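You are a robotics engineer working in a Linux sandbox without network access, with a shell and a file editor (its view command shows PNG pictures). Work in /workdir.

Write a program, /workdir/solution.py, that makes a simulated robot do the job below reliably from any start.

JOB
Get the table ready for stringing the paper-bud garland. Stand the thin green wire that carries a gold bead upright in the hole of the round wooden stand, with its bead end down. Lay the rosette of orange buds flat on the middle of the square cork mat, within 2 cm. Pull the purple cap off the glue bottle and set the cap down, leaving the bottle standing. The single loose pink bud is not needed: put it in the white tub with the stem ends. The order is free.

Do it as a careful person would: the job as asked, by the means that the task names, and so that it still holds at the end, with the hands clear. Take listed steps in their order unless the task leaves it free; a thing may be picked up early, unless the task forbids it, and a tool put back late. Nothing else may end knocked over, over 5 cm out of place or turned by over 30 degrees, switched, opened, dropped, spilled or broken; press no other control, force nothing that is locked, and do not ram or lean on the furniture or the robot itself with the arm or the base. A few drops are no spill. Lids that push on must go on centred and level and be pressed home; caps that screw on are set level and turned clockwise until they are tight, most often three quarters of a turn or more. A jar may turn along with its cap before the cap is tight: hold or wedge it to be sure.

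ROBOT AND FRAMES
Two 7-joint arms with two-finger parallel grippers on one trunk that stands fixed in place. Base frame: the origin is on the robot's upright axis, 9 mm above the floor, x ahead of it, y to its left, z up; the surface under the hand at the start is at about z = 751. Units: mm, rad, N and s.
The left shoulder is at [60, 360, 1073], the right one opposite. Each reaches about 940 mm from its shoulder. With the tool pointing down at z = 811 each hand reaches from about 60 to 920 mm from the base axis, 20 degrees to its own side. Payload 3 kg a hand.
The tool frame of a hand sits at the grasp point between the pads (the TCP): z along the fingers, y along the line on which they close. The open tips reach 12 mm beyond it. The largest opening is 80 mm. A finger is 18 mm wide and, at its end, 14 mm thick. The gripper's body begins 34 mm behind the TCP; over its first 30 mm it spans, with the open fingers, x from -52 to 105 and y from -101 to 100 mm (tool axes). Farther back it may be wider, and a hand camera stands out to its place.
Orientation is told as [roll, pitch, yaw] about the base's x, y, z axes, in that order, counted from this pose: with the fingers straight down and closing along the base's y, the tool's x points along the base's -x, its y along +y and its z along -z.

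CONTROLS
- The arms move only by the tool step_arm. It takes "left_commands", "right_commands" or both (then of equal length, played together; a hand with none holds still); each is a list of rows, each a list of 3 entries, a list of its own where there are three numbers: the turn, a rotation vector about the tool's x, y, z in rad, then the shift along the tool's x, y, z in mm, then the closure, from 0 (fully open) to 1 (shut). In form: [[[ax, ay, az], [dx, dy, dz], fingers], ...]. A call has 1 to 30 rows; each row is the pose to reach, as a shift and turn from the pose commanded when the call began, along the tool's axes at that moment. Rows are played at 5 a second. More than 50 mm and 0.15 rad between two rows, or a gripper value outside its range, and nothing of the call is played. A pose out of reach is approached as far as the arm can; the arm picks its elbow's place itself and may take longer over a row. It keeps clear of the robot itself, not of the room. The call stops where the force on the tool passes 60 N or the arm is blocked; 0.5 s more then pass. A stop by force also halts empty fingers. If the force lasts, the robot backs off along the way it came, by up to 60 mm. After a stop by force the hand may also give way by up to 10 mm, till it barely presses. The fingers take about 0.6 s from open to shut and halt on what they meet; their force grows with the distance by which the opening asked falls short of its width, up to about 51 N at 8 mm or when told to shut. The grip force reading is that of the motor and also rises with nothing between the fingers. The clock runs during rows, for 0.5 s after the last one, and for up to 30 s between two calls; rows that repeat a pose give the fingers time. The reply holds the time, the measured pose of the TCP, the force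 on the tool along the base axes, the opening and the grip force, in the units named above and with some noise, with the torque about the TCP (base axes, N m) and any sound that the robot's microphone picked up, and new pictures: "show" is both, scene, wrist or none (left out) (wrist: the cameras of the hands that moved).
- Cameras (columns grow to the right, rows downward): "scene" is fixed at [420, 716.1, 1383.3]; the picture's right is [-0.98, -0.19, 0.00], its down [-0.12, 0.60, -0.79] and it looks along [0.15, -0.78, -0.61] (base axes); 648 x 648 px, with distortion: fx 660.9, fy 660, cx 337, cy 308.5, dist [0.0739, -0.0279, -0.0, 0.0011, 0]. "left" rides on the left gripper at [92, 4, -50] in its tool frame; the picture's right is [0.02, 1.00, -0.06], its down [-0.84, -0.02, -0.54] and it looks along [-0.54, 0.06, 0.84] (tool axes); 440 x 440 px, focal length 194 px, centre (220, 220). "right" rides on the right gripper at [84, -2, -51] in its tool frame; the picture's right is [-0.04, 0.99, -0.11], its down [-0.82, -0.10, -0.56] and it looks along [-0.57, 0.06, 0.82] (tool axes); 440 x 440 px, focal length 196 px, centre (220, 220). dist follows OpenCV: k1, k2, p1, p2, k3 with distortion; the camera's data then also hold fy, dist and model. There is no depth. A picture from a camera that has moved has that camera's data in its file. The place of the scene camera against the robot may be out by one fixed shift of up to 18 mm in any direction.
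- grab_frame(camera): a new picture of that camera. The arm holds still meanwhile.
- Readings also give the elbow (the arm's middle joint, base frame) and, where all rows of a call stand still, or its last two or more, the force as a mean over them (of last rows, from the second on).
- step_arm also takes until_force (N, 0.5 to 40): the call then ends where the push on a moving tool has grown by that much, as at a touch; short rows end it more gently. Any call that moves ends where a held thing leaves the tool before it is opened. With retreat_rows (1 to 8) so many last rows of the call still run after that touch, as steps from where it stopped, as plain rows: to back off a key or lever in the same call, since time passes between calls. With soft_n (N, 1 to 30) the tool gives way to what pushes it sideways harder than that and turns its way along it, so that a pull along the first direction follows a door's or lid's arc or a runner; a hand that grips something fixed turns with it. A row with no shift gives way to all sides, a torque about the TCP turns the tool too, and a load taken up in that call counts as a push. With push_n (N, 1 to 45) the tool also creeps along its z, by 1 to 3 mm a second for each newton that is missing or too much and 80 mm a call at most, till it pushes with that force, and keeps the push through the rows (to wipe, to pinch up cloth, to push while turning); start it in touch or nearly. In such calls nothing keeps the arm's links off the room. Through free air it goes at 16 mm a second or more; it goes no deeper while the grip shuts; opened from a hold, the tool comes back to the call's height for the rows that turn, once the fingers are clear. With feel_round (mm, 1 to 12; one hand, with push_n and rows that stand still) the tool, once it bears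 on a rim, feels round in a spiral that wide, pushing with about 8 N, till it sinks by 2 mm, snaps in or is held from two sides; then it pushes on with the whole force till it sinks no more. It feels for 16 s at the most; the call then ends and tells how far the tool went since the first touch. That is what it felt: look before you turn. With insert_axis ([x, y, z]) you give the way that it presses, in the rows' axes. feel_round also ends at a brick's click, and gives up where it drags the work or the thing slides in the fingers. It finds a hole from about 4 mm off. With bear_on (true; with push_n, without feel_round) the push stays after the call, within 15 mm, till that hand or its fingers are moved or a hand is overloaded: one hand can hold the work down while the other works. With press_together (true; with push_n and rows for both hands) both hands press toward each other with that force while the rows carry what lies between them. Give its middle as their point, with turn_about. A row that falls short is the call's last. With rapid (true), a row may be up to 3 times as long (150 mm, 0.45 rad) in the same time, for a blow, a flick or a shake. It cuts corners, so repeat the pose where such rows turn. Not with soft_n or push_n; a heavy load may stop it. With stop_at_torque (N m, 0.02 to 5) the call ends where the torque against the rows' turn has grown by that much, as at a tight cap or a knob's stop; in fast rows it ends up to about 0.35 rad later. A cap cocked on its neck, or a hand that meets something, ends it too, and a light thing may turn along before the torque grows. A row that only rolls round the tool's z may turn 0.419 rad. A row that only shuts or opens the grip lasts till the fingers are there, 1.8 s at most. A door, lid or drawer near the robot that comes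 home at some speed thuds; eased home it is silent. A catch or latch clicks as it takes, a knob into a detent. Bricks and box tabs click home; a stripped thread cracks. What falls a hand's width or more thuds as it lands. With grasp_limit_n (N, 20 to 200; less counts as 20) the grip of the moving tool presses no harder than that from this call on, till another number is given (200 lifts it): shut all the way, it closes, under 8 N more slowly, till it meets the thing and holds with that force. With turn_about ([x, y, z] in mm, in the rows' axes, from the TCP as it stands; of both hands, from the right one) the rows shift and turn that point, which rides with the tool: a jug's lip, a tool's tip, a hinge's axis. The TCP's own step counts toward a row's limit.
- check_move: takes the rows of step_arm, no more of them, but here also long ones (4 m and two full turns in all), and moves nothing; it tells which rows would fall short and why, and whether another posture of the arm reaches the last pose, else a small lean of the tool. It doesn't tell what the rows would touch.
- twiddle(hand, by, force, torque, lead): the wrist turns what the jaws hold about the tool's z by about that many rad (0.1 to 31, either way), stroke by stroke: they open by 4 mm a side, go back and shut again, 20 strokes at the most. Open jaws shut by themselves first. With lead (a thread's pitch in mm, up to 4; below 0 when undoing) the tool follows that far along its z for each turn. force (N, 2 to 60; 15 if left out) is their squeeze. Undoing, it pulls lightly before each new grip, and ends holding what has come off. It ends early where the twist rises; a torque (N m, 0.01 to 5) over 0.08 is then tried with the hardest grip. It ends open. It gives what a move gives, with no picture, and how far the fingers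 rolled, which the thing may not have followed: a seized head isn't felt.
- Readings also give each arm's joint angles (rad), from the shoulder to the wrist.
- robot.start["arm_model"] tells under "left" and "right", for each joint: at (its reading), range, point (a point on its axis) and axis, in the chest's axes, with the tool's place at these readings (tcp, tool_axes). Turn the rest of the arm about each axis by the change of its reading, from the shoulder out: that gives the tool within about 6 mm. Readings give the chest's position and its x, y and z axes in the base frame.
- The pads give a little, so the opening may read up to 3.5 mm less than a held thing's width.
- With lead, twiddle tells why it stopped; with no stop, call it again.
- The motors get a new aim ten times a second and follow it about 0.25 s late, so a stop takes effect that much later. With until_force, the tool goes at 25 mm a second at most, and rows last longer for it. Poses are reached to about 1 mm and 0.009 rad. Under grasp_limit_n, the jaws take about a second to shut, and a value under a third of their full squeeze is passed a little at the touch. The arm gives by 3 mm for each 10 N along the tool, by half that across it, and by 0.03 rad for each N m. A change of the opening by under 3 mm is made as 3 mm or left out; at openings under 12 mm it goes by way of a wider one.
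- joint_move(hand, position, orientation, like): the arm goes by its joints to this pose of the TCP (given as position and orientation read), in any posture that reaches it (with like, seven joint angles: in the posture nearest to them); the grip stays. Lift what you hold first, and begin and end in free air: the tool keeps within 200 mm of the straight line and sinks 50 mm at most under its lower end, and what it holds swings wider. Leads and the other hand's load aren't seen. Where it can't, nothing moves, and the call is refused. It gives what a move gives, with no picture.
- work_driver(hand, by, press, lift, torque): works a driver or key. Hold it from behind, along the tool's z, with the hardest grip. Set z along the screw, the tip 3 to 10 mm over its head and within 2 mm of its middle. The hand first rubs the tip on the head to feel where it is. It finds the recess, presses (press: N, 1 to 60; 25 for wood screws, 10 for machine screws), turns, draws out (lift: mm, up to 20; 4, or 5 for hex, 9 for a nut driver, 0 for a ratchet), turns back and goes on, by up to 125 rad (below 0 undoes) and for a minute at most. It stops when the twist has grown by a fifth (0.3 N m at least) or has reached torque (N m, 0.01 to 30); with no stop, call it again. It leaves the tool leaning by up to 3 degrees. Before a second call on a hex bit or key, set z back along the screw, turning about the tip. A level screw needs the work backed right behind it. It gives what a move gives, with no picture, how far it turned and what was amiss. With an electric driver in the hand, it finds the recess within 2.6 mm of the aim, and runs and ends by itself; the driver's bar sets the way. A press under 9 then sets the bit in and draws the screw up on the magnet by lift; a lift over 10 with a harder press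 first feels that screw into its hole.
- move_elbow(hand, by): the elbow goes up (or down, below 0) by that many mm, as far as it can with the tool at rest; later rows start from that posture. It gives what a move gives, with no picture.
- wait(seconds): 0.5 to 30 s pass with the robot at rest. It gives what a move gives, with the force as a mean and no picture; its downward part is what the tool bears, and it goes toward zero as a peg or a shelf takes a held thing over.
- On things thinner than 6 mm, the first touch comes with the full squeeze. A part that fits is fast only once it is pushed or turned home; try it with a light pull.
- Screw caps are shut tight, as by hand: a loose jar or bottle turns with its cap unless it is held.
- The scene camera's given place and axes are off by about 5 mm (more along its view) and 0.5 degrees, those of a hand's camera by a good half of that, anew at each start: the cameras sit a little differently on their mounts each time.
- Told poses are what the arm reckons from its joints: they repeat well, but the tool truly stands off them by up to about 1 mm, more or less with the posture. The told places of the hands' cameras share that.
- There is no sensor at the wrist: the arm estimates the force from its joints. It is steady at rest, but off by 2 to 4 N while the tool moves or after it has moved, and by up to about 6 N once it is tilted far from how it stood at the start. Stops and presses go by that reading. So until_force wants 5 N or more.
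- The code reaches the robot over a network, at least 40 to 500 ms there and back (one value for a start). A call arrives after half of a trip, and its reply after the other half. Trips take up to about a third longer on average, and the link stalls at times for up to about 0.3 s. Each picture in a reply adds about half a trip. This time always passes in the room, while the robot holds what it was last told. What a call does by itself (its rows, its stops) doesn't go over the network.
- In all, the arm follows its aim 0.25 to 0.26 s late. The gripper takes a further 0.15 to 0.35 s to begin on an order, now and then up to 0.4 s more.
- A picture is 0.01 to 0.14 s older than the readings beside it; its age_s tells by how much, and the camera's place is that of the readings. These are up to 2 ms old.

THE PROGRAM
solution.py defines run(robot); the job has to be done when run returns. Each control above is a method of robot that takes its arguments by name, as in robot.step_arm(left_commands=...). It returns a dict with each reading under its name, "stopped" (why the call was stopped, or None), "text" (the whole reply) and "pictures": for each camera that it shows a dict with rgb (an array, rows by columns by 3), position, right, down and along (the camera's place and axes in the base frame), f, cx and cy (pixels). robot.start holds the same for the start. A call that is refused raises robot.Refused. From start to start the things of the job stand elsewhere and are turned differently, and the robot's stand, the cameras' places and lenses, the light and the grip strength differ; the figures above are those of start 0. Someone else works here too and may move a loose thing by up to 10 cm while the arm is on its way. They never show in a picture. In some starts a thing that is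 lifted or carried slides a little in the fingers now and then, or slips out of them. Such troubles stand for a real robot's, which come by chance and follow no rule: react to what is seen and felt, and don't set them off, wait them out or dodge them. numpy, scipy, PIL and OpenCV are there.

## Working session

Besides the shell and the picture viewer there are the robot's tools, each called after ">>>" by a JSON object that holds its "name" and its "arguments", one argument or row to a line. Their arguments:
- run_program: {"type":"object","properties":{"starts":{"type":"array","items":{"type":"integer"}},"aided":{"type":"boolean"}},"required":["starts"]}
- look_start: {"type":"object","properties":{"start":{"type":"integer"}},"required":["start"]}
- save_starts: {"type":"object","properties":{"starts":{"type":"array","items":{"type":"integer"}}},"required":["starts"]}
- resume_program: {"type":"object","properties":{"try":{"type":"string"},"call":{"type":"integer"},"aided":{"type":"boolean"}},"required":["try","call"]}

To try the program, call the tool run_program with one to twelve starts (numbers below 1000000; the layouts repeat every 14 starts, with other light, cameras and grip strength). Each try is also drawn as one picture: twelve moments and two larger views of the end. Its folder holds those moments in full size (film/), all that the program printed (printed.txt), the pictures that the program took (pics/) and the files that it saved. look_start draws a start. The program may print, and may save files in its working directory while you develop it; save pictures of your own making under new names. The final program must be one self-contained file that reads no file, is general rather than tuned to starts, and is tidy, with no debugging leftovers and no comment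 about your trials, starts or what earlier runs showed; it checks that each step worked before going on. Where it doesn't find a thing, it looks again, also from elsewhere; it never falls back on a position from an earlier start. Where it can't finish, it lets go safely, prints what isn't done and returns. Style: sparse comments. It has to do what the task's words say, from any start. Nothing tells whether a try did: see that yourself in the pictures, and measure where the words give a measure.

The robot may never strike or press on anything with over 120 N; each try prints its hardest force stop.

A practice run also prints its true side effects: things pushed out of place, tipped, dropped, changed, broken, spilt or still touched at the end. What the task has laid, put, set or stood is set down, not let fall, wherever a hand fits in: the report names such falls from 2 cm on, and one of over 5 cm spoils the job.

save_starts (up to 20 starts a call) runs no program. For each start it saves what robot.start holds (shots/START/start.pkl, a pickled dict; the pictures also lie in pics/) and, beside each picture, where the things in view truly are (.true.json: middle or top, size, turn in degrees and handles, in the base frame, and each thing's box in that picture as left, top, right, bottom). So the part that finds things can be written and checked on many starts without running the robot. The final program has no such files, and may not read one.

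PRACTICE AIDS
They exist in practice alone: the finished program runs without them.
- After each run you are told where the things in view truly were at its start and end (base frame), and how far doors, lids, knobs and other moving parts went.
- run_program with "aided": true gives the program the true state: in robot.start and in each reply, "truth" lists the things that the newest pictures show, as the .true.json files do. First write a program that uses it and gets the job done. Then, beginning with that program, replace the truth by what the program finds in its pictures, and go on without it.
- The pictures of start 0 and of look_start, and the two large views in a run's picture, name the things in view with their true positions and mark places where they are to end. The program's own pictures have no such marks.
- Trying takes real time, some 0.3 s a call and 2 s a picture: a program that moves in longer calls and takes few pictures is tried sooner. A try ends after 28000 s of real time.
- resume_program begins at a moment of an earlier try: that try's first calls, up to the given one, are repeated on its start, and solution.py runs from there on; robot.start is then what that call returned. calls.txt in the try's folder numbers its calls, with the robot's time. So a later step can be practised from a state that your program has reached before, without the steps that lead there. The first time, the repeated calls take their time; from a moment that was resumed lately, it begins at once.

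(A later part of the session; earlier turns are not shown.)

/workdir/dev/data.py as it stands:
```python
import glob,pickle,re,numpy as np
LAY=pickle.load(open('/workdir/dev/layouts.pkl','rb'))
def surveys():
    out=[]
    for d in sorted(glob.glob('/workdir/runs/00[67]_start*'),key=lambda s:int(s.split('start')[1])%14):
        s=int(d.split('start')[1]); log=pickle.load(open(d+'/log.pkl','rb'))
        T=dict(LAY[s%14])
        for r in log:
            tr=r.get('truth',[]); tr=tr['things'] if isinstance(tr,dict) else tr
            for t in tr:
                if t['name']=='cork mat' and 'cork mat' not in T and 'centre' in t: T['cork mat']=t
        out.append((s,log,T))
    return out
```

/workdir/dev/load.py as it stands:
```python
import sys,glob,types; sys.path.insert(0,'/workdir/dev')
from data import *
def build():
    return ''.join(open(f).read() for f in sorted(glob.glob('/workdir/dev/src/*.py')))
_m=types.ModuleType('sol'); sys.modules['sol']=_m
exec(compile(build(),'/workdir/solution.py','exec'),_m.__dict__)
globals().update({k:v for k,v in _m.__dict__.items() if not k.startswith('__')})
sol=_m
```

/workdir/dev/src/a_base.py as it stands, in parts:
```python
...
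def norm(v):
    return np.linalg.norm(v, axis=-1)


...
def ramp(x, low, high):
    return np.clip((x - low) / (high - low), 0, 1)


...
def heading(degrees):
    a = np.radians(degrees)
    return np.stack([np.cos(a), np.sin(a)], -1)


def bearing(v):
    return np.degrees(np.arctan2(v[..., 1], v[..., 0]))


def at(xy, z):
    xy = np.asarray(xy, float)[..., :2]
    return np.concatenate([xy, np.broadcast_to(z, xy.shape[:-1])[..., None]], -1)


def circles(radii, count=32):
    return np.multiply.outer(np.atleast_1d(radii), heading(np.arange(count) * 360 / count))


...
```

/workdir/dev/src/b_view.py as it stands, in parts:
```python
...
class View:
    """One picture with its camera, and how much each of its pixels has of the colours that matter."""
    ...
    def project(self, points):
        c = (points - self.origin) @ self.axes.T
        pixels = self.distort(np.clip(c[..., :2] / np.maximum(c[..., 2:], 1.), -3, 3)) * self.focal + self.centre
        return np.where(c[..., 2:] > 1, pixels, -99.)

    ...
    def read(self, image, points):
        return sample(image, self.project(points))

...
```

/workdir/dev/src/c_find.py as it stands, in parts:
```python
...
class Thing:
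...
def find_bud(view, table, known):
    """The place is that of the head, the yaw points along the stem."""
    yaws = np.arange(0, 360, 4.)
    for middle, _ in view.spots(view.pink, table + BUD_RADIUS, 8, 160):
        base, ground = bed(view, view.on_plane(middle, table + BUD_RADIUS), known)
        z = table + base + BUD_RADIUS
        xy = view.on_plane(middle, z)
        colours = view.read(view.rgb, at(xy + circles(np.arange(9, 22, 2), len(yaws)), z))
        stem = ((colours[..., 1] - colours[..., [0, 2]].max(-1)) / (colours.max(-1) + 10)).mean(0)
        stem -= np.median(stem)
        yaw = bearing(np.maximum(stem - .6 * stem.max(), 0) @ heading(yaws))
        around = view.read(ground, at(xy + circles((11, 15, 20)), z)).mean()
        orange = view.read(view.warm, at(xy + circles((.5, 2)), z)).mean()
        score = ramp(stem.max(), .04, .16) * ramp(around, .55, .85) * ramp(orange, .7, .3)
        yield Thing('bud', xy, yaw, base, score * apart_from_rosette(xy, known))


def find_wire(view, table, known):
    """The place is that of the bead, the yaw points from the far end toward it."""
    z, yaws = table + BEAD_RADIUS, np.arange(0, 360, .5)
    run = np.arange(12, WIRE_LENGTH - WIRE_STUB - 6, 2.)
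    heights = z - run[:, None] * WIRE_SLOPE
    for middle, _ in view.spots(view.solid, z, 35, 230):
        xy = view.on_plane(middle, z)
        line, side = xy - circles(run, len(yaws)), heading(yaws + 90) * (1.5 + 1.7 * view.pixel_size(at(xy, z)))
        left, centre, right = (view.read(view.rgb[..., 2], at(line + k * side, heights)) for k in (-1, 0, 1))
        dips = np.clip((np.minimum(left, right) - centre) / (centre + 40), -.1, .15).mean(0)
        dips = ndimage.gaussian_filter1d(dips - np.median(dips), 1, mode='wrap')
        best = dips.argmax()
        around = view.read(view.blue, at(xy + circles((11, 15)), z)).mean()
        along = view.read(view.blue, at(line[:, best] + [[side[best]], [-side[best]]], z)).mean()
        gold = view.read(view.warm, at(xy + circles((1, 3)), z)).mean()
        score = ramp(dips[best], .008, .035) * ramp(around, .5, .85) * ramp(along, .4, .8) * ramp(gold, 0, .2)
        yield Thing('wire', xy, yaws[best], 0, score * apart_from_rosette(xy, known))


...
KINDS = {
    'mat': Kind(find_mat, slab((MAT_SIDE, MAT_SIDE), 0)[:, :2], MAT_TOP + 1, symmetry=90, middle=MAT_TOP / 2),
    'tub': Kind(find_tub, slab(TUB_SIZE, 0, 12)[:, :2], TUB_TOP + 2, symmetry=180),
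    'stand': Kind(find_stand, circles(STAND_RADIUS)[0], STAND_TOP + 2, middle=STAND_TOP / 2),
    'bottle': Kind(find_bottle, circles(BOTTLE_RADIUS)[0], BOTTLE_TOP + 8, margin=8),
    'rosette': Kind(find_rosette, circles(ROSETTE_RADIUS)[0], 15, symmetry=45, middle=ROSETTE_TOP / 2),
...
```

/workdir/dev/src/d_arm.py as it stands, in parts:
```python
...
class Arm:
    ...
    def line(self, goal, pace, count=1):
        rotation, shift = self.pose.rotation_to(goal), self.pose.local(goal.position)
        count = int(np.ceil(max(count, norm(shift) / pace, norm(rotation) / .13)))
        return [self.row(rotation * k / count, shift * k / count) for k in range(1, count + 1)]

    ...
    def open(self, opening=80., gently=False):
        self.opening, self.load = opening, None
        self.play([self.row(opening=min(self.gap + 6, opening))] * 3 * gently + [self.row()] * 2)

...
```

>>> {"name": "run_program", "arguments": {
  "starts": [0,18,12],
  "aided": true
}}

```text
start 0: the program ran to its end; ended at 17 s after 13 calls; force stops 0; side effects: none; picture: runs/008_start0/film.png
truly, at the start (base frame, mm): garland wire middle [477.0, 67.0, 755.0], turned -72.0 degrees; wire stand middle [920.0, -63.0, 765.0], turned 115.0 degrees; bud rosette middle [568.0, -71.0, 755.0], turned -78.0 degrees; cork mat top [670.0, -25.0, 757.0], turned -91.0 degrees; glue bottle middle [809.0, -97.0, 813.0], turned 62.0 degrees; dyed paper bud middle [493.0, 314.0, 754.0], turned -68.0 degrees; white tub middle [713.0, 153.0, 767.0], turned -98.0 degrees; awl middle [618.0, -356.0, 758.0], turned -92.0 degrees; glue cap middle [809.0, -97.0, 867.0], turned 62.0 degrees; bud rosette middle [827.0, -266.0, 759.0], turned -75.0 degrees; desk fan vanes middle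 [970.0, -326.0, 942.0], turned to 0.0 degrees (shut 0.0, open 180.0); bud rosette middle [829.0, -200.0, 759.0], turned -92.0 degrees; cork mat middle [670.0, -25.0, 754.0], turned -88.0 degrees; steel tray middle [857.0, -234.0, 758.0], turned -92.0 degrees; bud rosette middle [889.0, -203.0, 759.0], turned -58.0 degrees; medium-stemmed paper bud middle [769.0, 307.0, 759.0], turned 57.0 degrees
truly, at the end (base frame, mm): garland wire middle [477.0, 67.0, 755.0], turned -72.0 degrees; wire stand middle [920.0, -63.0, 765.0], turned 115.0 degrees; bud rosette middle [568.0, -71.0, 755.0], turned -78.0 degrees; cork mat top [670.0, -25.0, 757.0], turned -91.0 degrees; glue bottle middle [809.0, -97.0, 813.0], turned 62.0 degrees; dyed paper bud middle [493.0, 314.0, 754.0], turned -68.0 degrees; white tub middle [713.0, 153.0, 767.0], turned -98.0 degrees; awl middle [618.0, -356.0, 758.0], turned -92.0 degrees; steel dish middle [686.0, 518.0, 764.0], turned -92.0 degrees
truly, parts that move: desk fan vanes turns from 0 (shut) to 180 (open) degrees: 0 at the start, 0 to 0 on the way, 0 at the end
time 23.634618043899536
751.6074382363197 {'left': [0.3, 1.2, 2.8, -0.4, -0.5, -0.3], 'right': [-0.6, -0.1, 0.3, 0.8, 0.6, 1.2]}
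{'mat': ([669.7, -25.7], 3), 'tub': ([712.2, 152.9], 82), 'stand': ([919.9, -63.7], 0), 'bottle': ([808.5, -97.7], 0), 'rosette': ([567.4, -71.3], 13), 'bud': ([488.3, 324.7], -65), 'wire': ([516.6, 78.7], 17)}

start 18: the program ran to its end; ended at 15 s after 13 calls; force stops 0; side effects: none; picture: runs/008_start18/film.png
truly, at the start (base frame, mm): garland wire middle [486.0, 52.0, 770.0], turned -86.0 degrees; wire stand middle [915.0, 20.0, 780.0], turned -117.0 degrees; bud rosette middle [449.0, -54.0, 770.0], turned 6.0 degrees; cork mat top [690.0, -24.0, 772.0], turned -98.0 degrees; glue bottle middle [643.0, -230.0, 828.0], turned 83.0 degrees; dyed paper bud middle [601.0, 242.0, 769.0], turned -126.0 degrees; white tub middle [713.0, 152.0, 782.0], turned -90.0 degrees; glue cap middle [643.0, -230.0, 882.0], turned 83.0 degrees; awl middle [661.0, -370.0, 774.0], turned -88.0 degrees; bud rosette middle [864.0, -265.0, 774.0], turned -71.0 degrees; bud rosette middle [860.0, -199.0, 774.0], turned -88.0 degrees; cork mat middle [690.0, -24.0, 769.0], turned -95.0 degrees; medium-stemmed paper bud middle [762.0, 302.0, 774.0], turned 62.0 degrees; steel tray middle [891.0, -231.0, 773.0], turned -88.0 degrees; long-stemmed paper bud middle [782.0, 287.0, 774.0], turned -12.0 degrees; medium-stemmed paper bud middle [786.0, 294.0, 774.0], turned -32.0 degrees
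truly, at the end (base frame, mm): garland wire middle [486.0, 52.0, 770.0], turned -86.0 degrees; wire stand middle [915.0, 20.0, 780.0], turned -117.0 degrees; bud rosette middle [449.0, -54.0, 770.0], turned 6.0 degrees; cork mat top [690.0, -24.0, 772.0], turned -98.0 degrees; glue bottle middle [643.0, -230.0, 828.0], turned 83.0 degrees; dyed paper bud middle [601.0, 242.0, 769.0], turned -126.0 degrees; white tub middle [713.0, 152.0, 782.0], turned -90.0 degrees; glue cap middle [643.0, -230.0, 882.0], turned 83.0 degrees; awl middle [661.0, -370.0, 774.0], turned -88.0 degrees; steel dish middle [663.0, 506.0, 780.0], turned -88.0 degrees
truly, parts that move: desk fan vanes turns from 0 (shut) to 180 (open) degrees: 0 at the start, 0 to 0 on the way, 0 at the end
time 22.515810251235962
769.7913283341269 {'left': [0.0, 1.7, 1.7, 0.2, -0.6, 1.0], 'right': [-1.5, 0.4, 0.8, 0.1, 0.3, -0.3]}
{'mat': ([690.6, -24.0], 85), 'tub': ([712.1, 152.0], 92), 'stand': ([915.0, 19.9], 0), 'bottle': ([644.0, -230.2], 0), 'rosette': ([448.5, -55.0], 7), 'bud': ([732.7, -58.2], 84), 'wire': ([528.0, 54.9], 4)}

start 12: the program ran to its end; ended at 15 s after 13 calls; force stops 0; side effects: none; picture: runs/008_start12/film.png
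truly, at the start (base frame, mm): garland wire middle [464.0, 136.0, 765.0], turned -89.0 degrees; wire stand middle [851.0, 52.0, 775.0], turned -100.0 degrees; bud rosette middle [443.0, 11.0, 765.0], turned 97.0 degrees; cork mat top [658.0, 70.0, 767.0], turned -76.0 degrees; glue bottle middle [752.0, -287.0, 823.0], turned 159.0 degrees; dyed paper bud middle [394.0, 450.0, 763.0], turned 47.0 degrees; white tub middle [673.0, 289.0, 777.0], turned -93.0 degrees; glue cap middle [752.0, -287.0, 877.0], turned 159.0 degrees; awl middle [661.0, -258.0, 768.0], turned -84.0 degrees; medium-stemmed paper bud middle [712.0, 421.0, 768.0], turned 66.0 degrees; long-stemmed paper bud middle [733.0, 407.0, 768.0], turned -8.0 degrees; printed card disc middle [732.0, 190.0, 761.0], turned -45.0 degrees; white card disc middle [747.0, 211.0, 761.0], turned -84.0 degrees; medium-stemmed paper bud middle [735.0, 414.0, 768.0], turned -28.0 degrees; short-stemmed paper bud middle [759.0, 371.0, 769.0], turned -102.0 degrees; printed card disc middle [749.0, 180.0, 762.0], turned -137.0 degrees
truly, at the end (base frame, mm): garland wire middle [464.0, 136.0, 765.0], turned -89.0 degrees; wire stand middle [851.0, 52.0, 775.0], turned -100.0 degrees; bud rosette middle [443.0, 11.0, 765.0], turned 97.0 degrees; cork mat top [658.0, 70.0, 767.0], turned -76.0 degrees; glue bottle middle [752.0, -287.0, 823.0], turned 159.0 degrees; dyed paper bud middle [394.0, 450.0, 763.0], turned 47.0 degrees; white tub middle [673.0, 289.0, 777.0], turned -93.0 degrees; glue cap middle [752.0, -287.0, 877.0], turned 159.0 degrees; medium-stemmed paper bud middle [712.0, 421.0, 768.0], turned 66.0 degrees; medium-stemmed paper bud middle [715.0, 494.0, 769.0], turned -34.0 degrees; medium-stemmed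 paper bud middle [722.0, 467.0, 769.0], turned -64.0 degrees; awl middle [661.0, -258.0, 768.0], turned -84.0 degrees; long-stemmed paper bud middle [733.0, 407.0, 768.0], turned -8.0 degrees; medium-stemmed paper bud middle [735.0, 414.0, 768.0], turned -28.0 degrees
truly, parts that move: desk fan vanes turns from 0 (shut) to 180 (open) degrees: 0 at the start, 0 to 0 on the way, 0 at the end
time 19.77513098716736
762.7610648102948 {'left': [-1.6, 0.6, 1.7, -1.6, -0.2, 0.2], 'right': [0.1, -1.1, -0.7, -0.7, -0.2, 0.2]}
{'mat': ([658.1, 69.8], 17), 'tub': ([673.2, 289.1], 86), 'stand': ([851.5, 52.5], 0), 'bottle': ([751.6, -286.5], 0), 'rosette': ([444.1, 9.8], 8), 'bud': ([385.9, 441.6], 44), 'wire': ([506.5, 136.1], 0)}
```

```bash
cd /workdir && cat >> dev/load.py <<'EOF'
import json,os
np.set_printoptions(precision=2,suppress=True,linewidth=170)
def picture(path):
    d=json.load(open(path[:-4]+'.json')); d['rgb']=cv2.imread(path)[...,::-1].copy(); return d
def view_of(path,mounts=None):
    side='left' if 'left' in os.path.basename(path) else 'right'
    v=View(picture(path),side,np.zeros(6) if mounts is None else np.array(mounts[side])); v.name=os.path.basename(path)[:-4]; return v
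def run_dir(tag): return sorted(glob.glob('/workdir/runs/'+tag))[0]
def views_of(tag,mounts=None):
    return [view_of(f,mounts) for f in sorted(glob.glob(run_dir(tag)+'/pics/*.png')) if 'scene' not in f and '/000_' not in f]
def crop(v,p,r,size=200):
    q=v.project(np.array(p,float)) if len(p)==3 else p
    return cv2.resize(cv2.getRectSubPix(v.rgb.astype(np.uint8),(2*r,2*r),(float(q[0]),float(q[1]))),(size,size),interpolation=cv2.INTER_CUBIC)
def sheet(ims,cols,out='a'):
    ims=list(ims)
    while len(ims)%cols: ims.append(ims[0]*0)
    cv2.imwrite('/workdir/view/%s.png'%out,np.vstack([np.hstack(ims[k:k+cols]) for k in range(0,len(ims),cols)])[...,::-1].astype(np.uint8))
EOF
cd dev && python - <<'EOF'
from load import *
V=views_of('008_start18')
known={'mat':Thing('mat',np.array([690.6,-24]),85),'tub':Thing('tub',np.array([712.,152]),92),'rosette':Thing('rosette',np.array([448.5,-55]))}
for v in V:
    print(v.name,[(s.xy.round().tolist(),round(float(s.score),2)) for s in find_bud(v,768,known) if s.score>.3])
sheet([crop(v,[715,-45,772],30,170) for v in V]+[crop(v,[601,242,769],16,170) for v in V],8)
EOF
```

```text
002_left [([605.0, 249.0], 1.0)]
003_right [([734.0, -50.0], 1.0)]
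005_left [([734.0, -66.0], 0.86), ([736.0, -40.0], 0.63), ([738.0, -17.0], 0.81), ([739.0, 0.0], 0.94), ([607.0, 245.0], 1.0)]
006_right []
009_left [([601.0, 251.0], 1.0), ([629.0, -67.0], 0.36), ([652.0, 29.0], 0.9), ([675.0, 27.0], 1.0), ([695.0, 25.0], 1.0), ([719.0, 23.0], 1.0), ([726.0, -71.0], 0.59), ([728.0, -49.0], 1.0), ([730.0, -30.0], 0.94), ([732.0, -10.0], 1.0), ([734.0, 13.0], 0.74), ([819.0, 105.0], 0.32)]
010_right [([733.0, -56.0], 1.0)]
012_left [([607.0, 258.0], 1.0), ([650.0, 34.0], 0.32), ([738.0, -6.0], 0.73), ([735.0, -33.0], 0.56), ([641.0, -60.0], 0.78), ([655.0, -62.0], 1.0), ([673.0, -63.0], 0.55), ([687.0, -65.0], 0.91), ([702.0, -66.0], 0.65), ([719.0, -67.0], 0.95)]
013_right [([730.0, -76.0], 0.65), ([735.0, -9.0], 0.49), ([725.0, 16.0], 0.99)]
```

View /workdir/view/a.png

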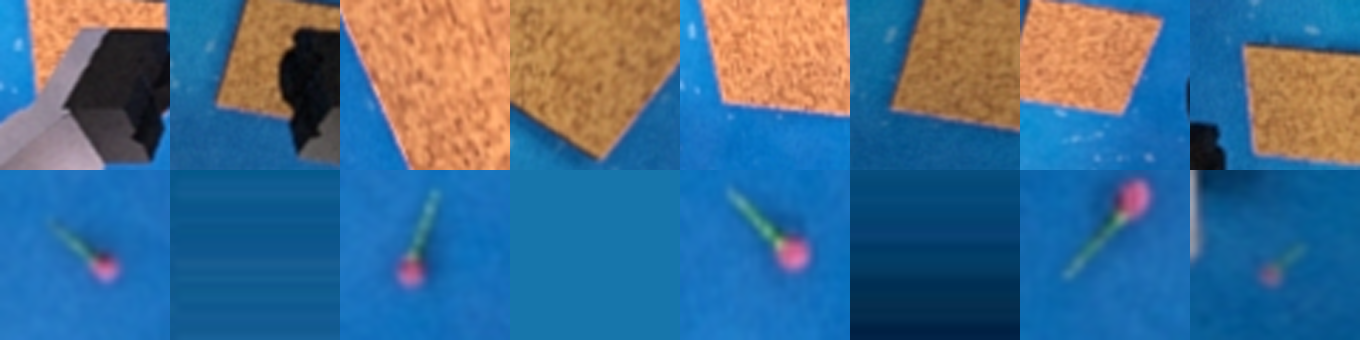

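```bash
cd /workdir && python - <<'EOF'
p='/workdir/dev/src/c_find.py'; s=open(p).read()
a=s.index("        colours = view.read(view.rgb, at(xy + circles(np.arange(9, 22, 2)"); b=s.index("        yield Thing('bud'")
s=s[:a]+'''        colours = view.read(view.rgb, at(xy + circles((1, 9, 11, 13, 15, 17, 19, 21), len(yaws)), z))
        magenta = colours @ [.5, -1, .5] / (np.median(colours.max(-1)) + 10)
        magenta -= np.median(magenta[1:])
        head, stem = magenta[0].mean() - np.percentile(magenta[1], 90), -magenta[1:].mean(0)
        yaw = bearing(np.maximum(stem - .6 * stem.max(), 0) @ heading(yaws))
        around = view.read(ground, at(xy + circles((11, 15, 20)), z)).mean()
        score = ramp(head, .04, .14) * ramp(stem.max(), .03, .08) * ramp(around, .5, .8)
'''+s[b:]
open(p,'w').write(s)
EOF
cd dev && cat > ev1.py <<'EOF'
from load import *
import time
def goal(T,n):
    t=T[n]; c=np.array(t['centre'][:2])
    if n=='garland wire': return c+43*heading(t['yaw']+90)
    if n=='dyed paper bud': return c-11*heading(t['yaw'])
    return c
F={'cork mat':'mat','white tub':'tub','wire stand':'stand','glue bottle':'bottle','bud rosette':'rosette','dyed paper bud':'bud','garland wire':'wire'}
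names=[n for n in F if len(sys.argv)<2 or any(a in n for a in sys.argv[1:])]
S=surveys(); V={s:[View(p,c,np.zeros(6)) for r in log for c,p in r['pictures'].items() if c!='scene'] for s,log,T in S}
for n in names:
    print(n); t0=time.time()
    for s,log,T in S:
        z=T['white tub']['foot_top_z'][0]; g=goal(T,n); row=''; bad=[]
        known={F[m]:Thing(F[m],goal(T,m),T[m]['yaw']) for m in F if m!=n}
        for k,v in enumerate(V[s]):
            L=list(KINDS[F[n]].finder(v,z,known)); good=[x for x in L if norm(x.xy-g)<22]
            b=max(good,key=lambda x:x.score,default=None)
            row+=' --' if b is None else ' %2d'%min(99,b.score*100)
            bad+=[(round(float(x.score),2),k,x.xy.round().astype(int).tolist()) for x in L if norm(x.xy-g)>=22 and x.score>.35]
        print('%3d'%s,row,sorted(bad)[::-1][:3])
    print('time/view %.3f'%((time.time()-t0)/sum(map(len,V.values()))))
EOF
python ev1.py dyed 'garland' rosette bottle
```

```text
glue bottle
  0  79 67 66 -- 90 67 -- -- []
  1  92 -- 85 -- 91 -- 79 -- []
  2  79 -- 61 -- 93 -- 41 -- []
  3  82 -- 79 -- 98 -- -- -- []
 18  79 -- 74 -- 98 -- 44 -- []
  5  76 73 67 70 49 -- -- -- []
  6  83 80 53 -- 74 -- 63 -- []
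  7  65 -- 83 -- -- -- 47 -- []
  8  74 -- 63 -- 95 -- 61 -- []
  9  81 -- 79 79 55 66 75 -- []
 24  89 79 89 84 99 86 64 -- []
 11  45 82 54 83 77 86 -- -- []
 12  91 -- 77 -- 89 -- 91 -- []
 13  68 75 54 -- 77 84 -- 74 []
time/view 0.019
bud rosette
  0  99 99 99 99 99 99 26 -- []
  1  99 99 99 99 -- -- 69 -- []
  2  99 -- 99 99 -- -- -- -- []
  3  99 99 99 99 99 94 15 -- []
 18  -- 99 97 99 -- -- 31 -- []
  5  -- 99 99 99 -- -- -- -- []
  6  99 99 99 99 -- -- 17 60 []
  7  99 99 99 99 -- -- 99 -- []
  8  -- 99 99 99 -- -- -- 99 []
  9  -- -- 99 99 -- -- 99 -- []
 24  99 99 99 99 99 99  0 30 []
 11  -- 99 99 99 -- -- 99 -- []
 12  99 99 99 99 -- -- 91 90 []
 13  -- -- 99 -- -- -- 99 -- []
time/view 0.042
dyed paper bud
  0  -- 99 -- 99 -- 99 -- 99 []
  1  -- 99 -- 99 -- -- -- 99 []
  2  --  0 --  0 -- 61 --  9 []
  3  -- 58 -- 74 -- -- -- 99 []
 18  -- 87 -- 99 -- 99 --  0 [(0.69, 1, [425, -78]), (0.43, 1, [417, -64])]
  5  -- 99 -- 99 -- 99 -- 93 []
  6  -- 99 -- 74 --  0 -- -- []
  7  -- 99 62 99 -- -- -- 99 []
  8  -- 99 -- 99 -- -- -- 99 [(0.6, 0, [652, -286])]
  9  -- 99 -- 89 -- 99 -- -- []
 24  69 99 51 99 99 99 -- 82 []
 11  -- 99 -- 99 -- 99 -- 13 []
 12  -- 99 -- 99 -- -- -- 86 []
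 13  -- 57 -- 30 -- 92 --  9 []
time/view 0.023
garland wire
  0  57 99 99 99 60 50 99 71 [(0.6, 3, [817, 619]), (0.49, 5, [483, 320])]
  1  99 99 99 99 -- -- -- 99 [(0.87, 3, [724, 676])]
  2  97 99 99 99 19 -- -- 43 []
  3  -- 99 99 99 -- -- -- 99 []
 18  -- 99 99 99  0  0 -- 99 [(0.36, 3, [787, 613])]
  5   1 99 99 99 -- -- -- 99 []
  6  --  0 99 99 -- -- -- 99 []
  7  --  0 99 99 -- -- -- -- []
  8   3  0 99 99 -- -- -- 28 []
  9  12 99 99 99 26  0 52 99 []
 24  99 99 99 99  0 64 10 99 []
 11  -- 99 99 99 -- -- -- 99 []
 12  -- 99 99 99 20  0 -- 99 [(0.39, 1, [387, 449])]
 13  -- -- 99 99 -- -- -- -- []
time/view 0.014
```

```bash
cd /workdir && python - <<'EOF'
p='/workdir/dev/src/c_find.py'; s=open(p).read()
a=s.index("        magenta = colours"); b=s.index("        yaw = bearing(np.maximum(stem")
s=s[:a]+'''        red, green, blue = colours.transpose(2, 0, 1) / (colours.max(-1) + 10)
        magenta, stem = (red + blue) / 2 - green, (green - np.maximum(red, blue))[1:].mean(0)
        head = magenta[0].mean() - np.percentile(magenta[1], 85)
        stem -= np.maximum(np.roll(stem, 8), np.roll(stem, -8))
'''+s[b:]
s=s.replace("ramp(stem.max(), .03, .08)","ramp(stem.max(), .04, .12)")
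s=s.replace("""        along = view.read(view.blue, at(line[:, best] + [[side[best]], [-side[best]]], z)).mean()""","""        along = view.read(view.blue, at(line[:25, best] + [[side[best]], [-side[best]]], z)).mean()""")
open(p,'w').write(s)
EOF
cd dev; python ev1.py dyed garland; python - <<'EOF'
from load import *
S={s:(log,T) for s,log,T in surveys()}
ims=[]
for s,k,c,p in[(6,0,'left',None),(7,0,'left',None),(8,0,'left',None),(1,1,'left',[724,676,770]),(18,0,'left',[425,-78,770])]:
    log,T=S[s]; v=View(log[k]['pictures'][c],c,np.zeros(6)); ims.append(crop(v,p or T['garland wire']['centre'],50,260))
sheet(ims,5)
EOF
```

```text
dyed paper bud
  0  -- 99 -- 99 -- 99 -- 99 [(0.46, 4, [821, 79])]
  1  -- 99 -- 99 -- -- -- 99 []
  2  -- 99 -- 99 -- 99 -- 99 []
  3  -- 99 -- 99 -- -- -- 99 []
 18  -- 99 -- 99 -- 99 -- 27 [(0.77, 1, [425, -78]), (0.43, 1, [423, -38])]
  5  -- 99 -- 99 -- 99 -- 99 []
  6  -- 99 -- 99 --  0 -- -- []
  7  -- 99 99 99 -- -- -- 99 [(0.48, 5, [680, 30])]
  8  -- 99 -- 99 -- -- -- 99 []
  9  -- 99 -- 99 -- 99 -- -- []
 24  49 99 49 99 99 99 -- 99 []
 11  -- 99 -- 99 -- 99 -- 99 []
 12  -- 99 -- 99 -- -- -- 99 []
 13  -- 99 -- 99 -- 92 -- 93 [(0.65, 3, [549, -27])]
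time/view 0.023
garland wire
  0  99 99 99 99 60 50 99 99 [(0.68, 3, [817, 619]), (0.49, 5, [483, 320])]
  1  99 99 99 99 -- -- -- 99 [(0.63, 3, [724, 676])]
  2  99 99 99 99 19 -- -- 43 []
  3  -- 99 99 99 -- -- -- 99 []
 18  -- 99 99 99  0  0 -- 99 [(0.68, 3, [787, 613])]
  5   1 99 99 99 -- -- -- 99 []
  6  -- 65 99 99 -- -- -- 99 []
  7  -- 79 99 99 -- -- -- -- []
  8   3 74 99 99 -- -- -- 32 []
  9  51 99 99 99 26 16 99 99 []
 24  99 99 99 99 22 64 10 99 []
 11  -- 99 99 99 -- -- -- 99 []
 12  -- 99 99 99 20 26 -- 99 [(0.39, 1, [387, 449])]
 13  -- -- 99 99 -- -- -- -- []
time/view 0.014
```

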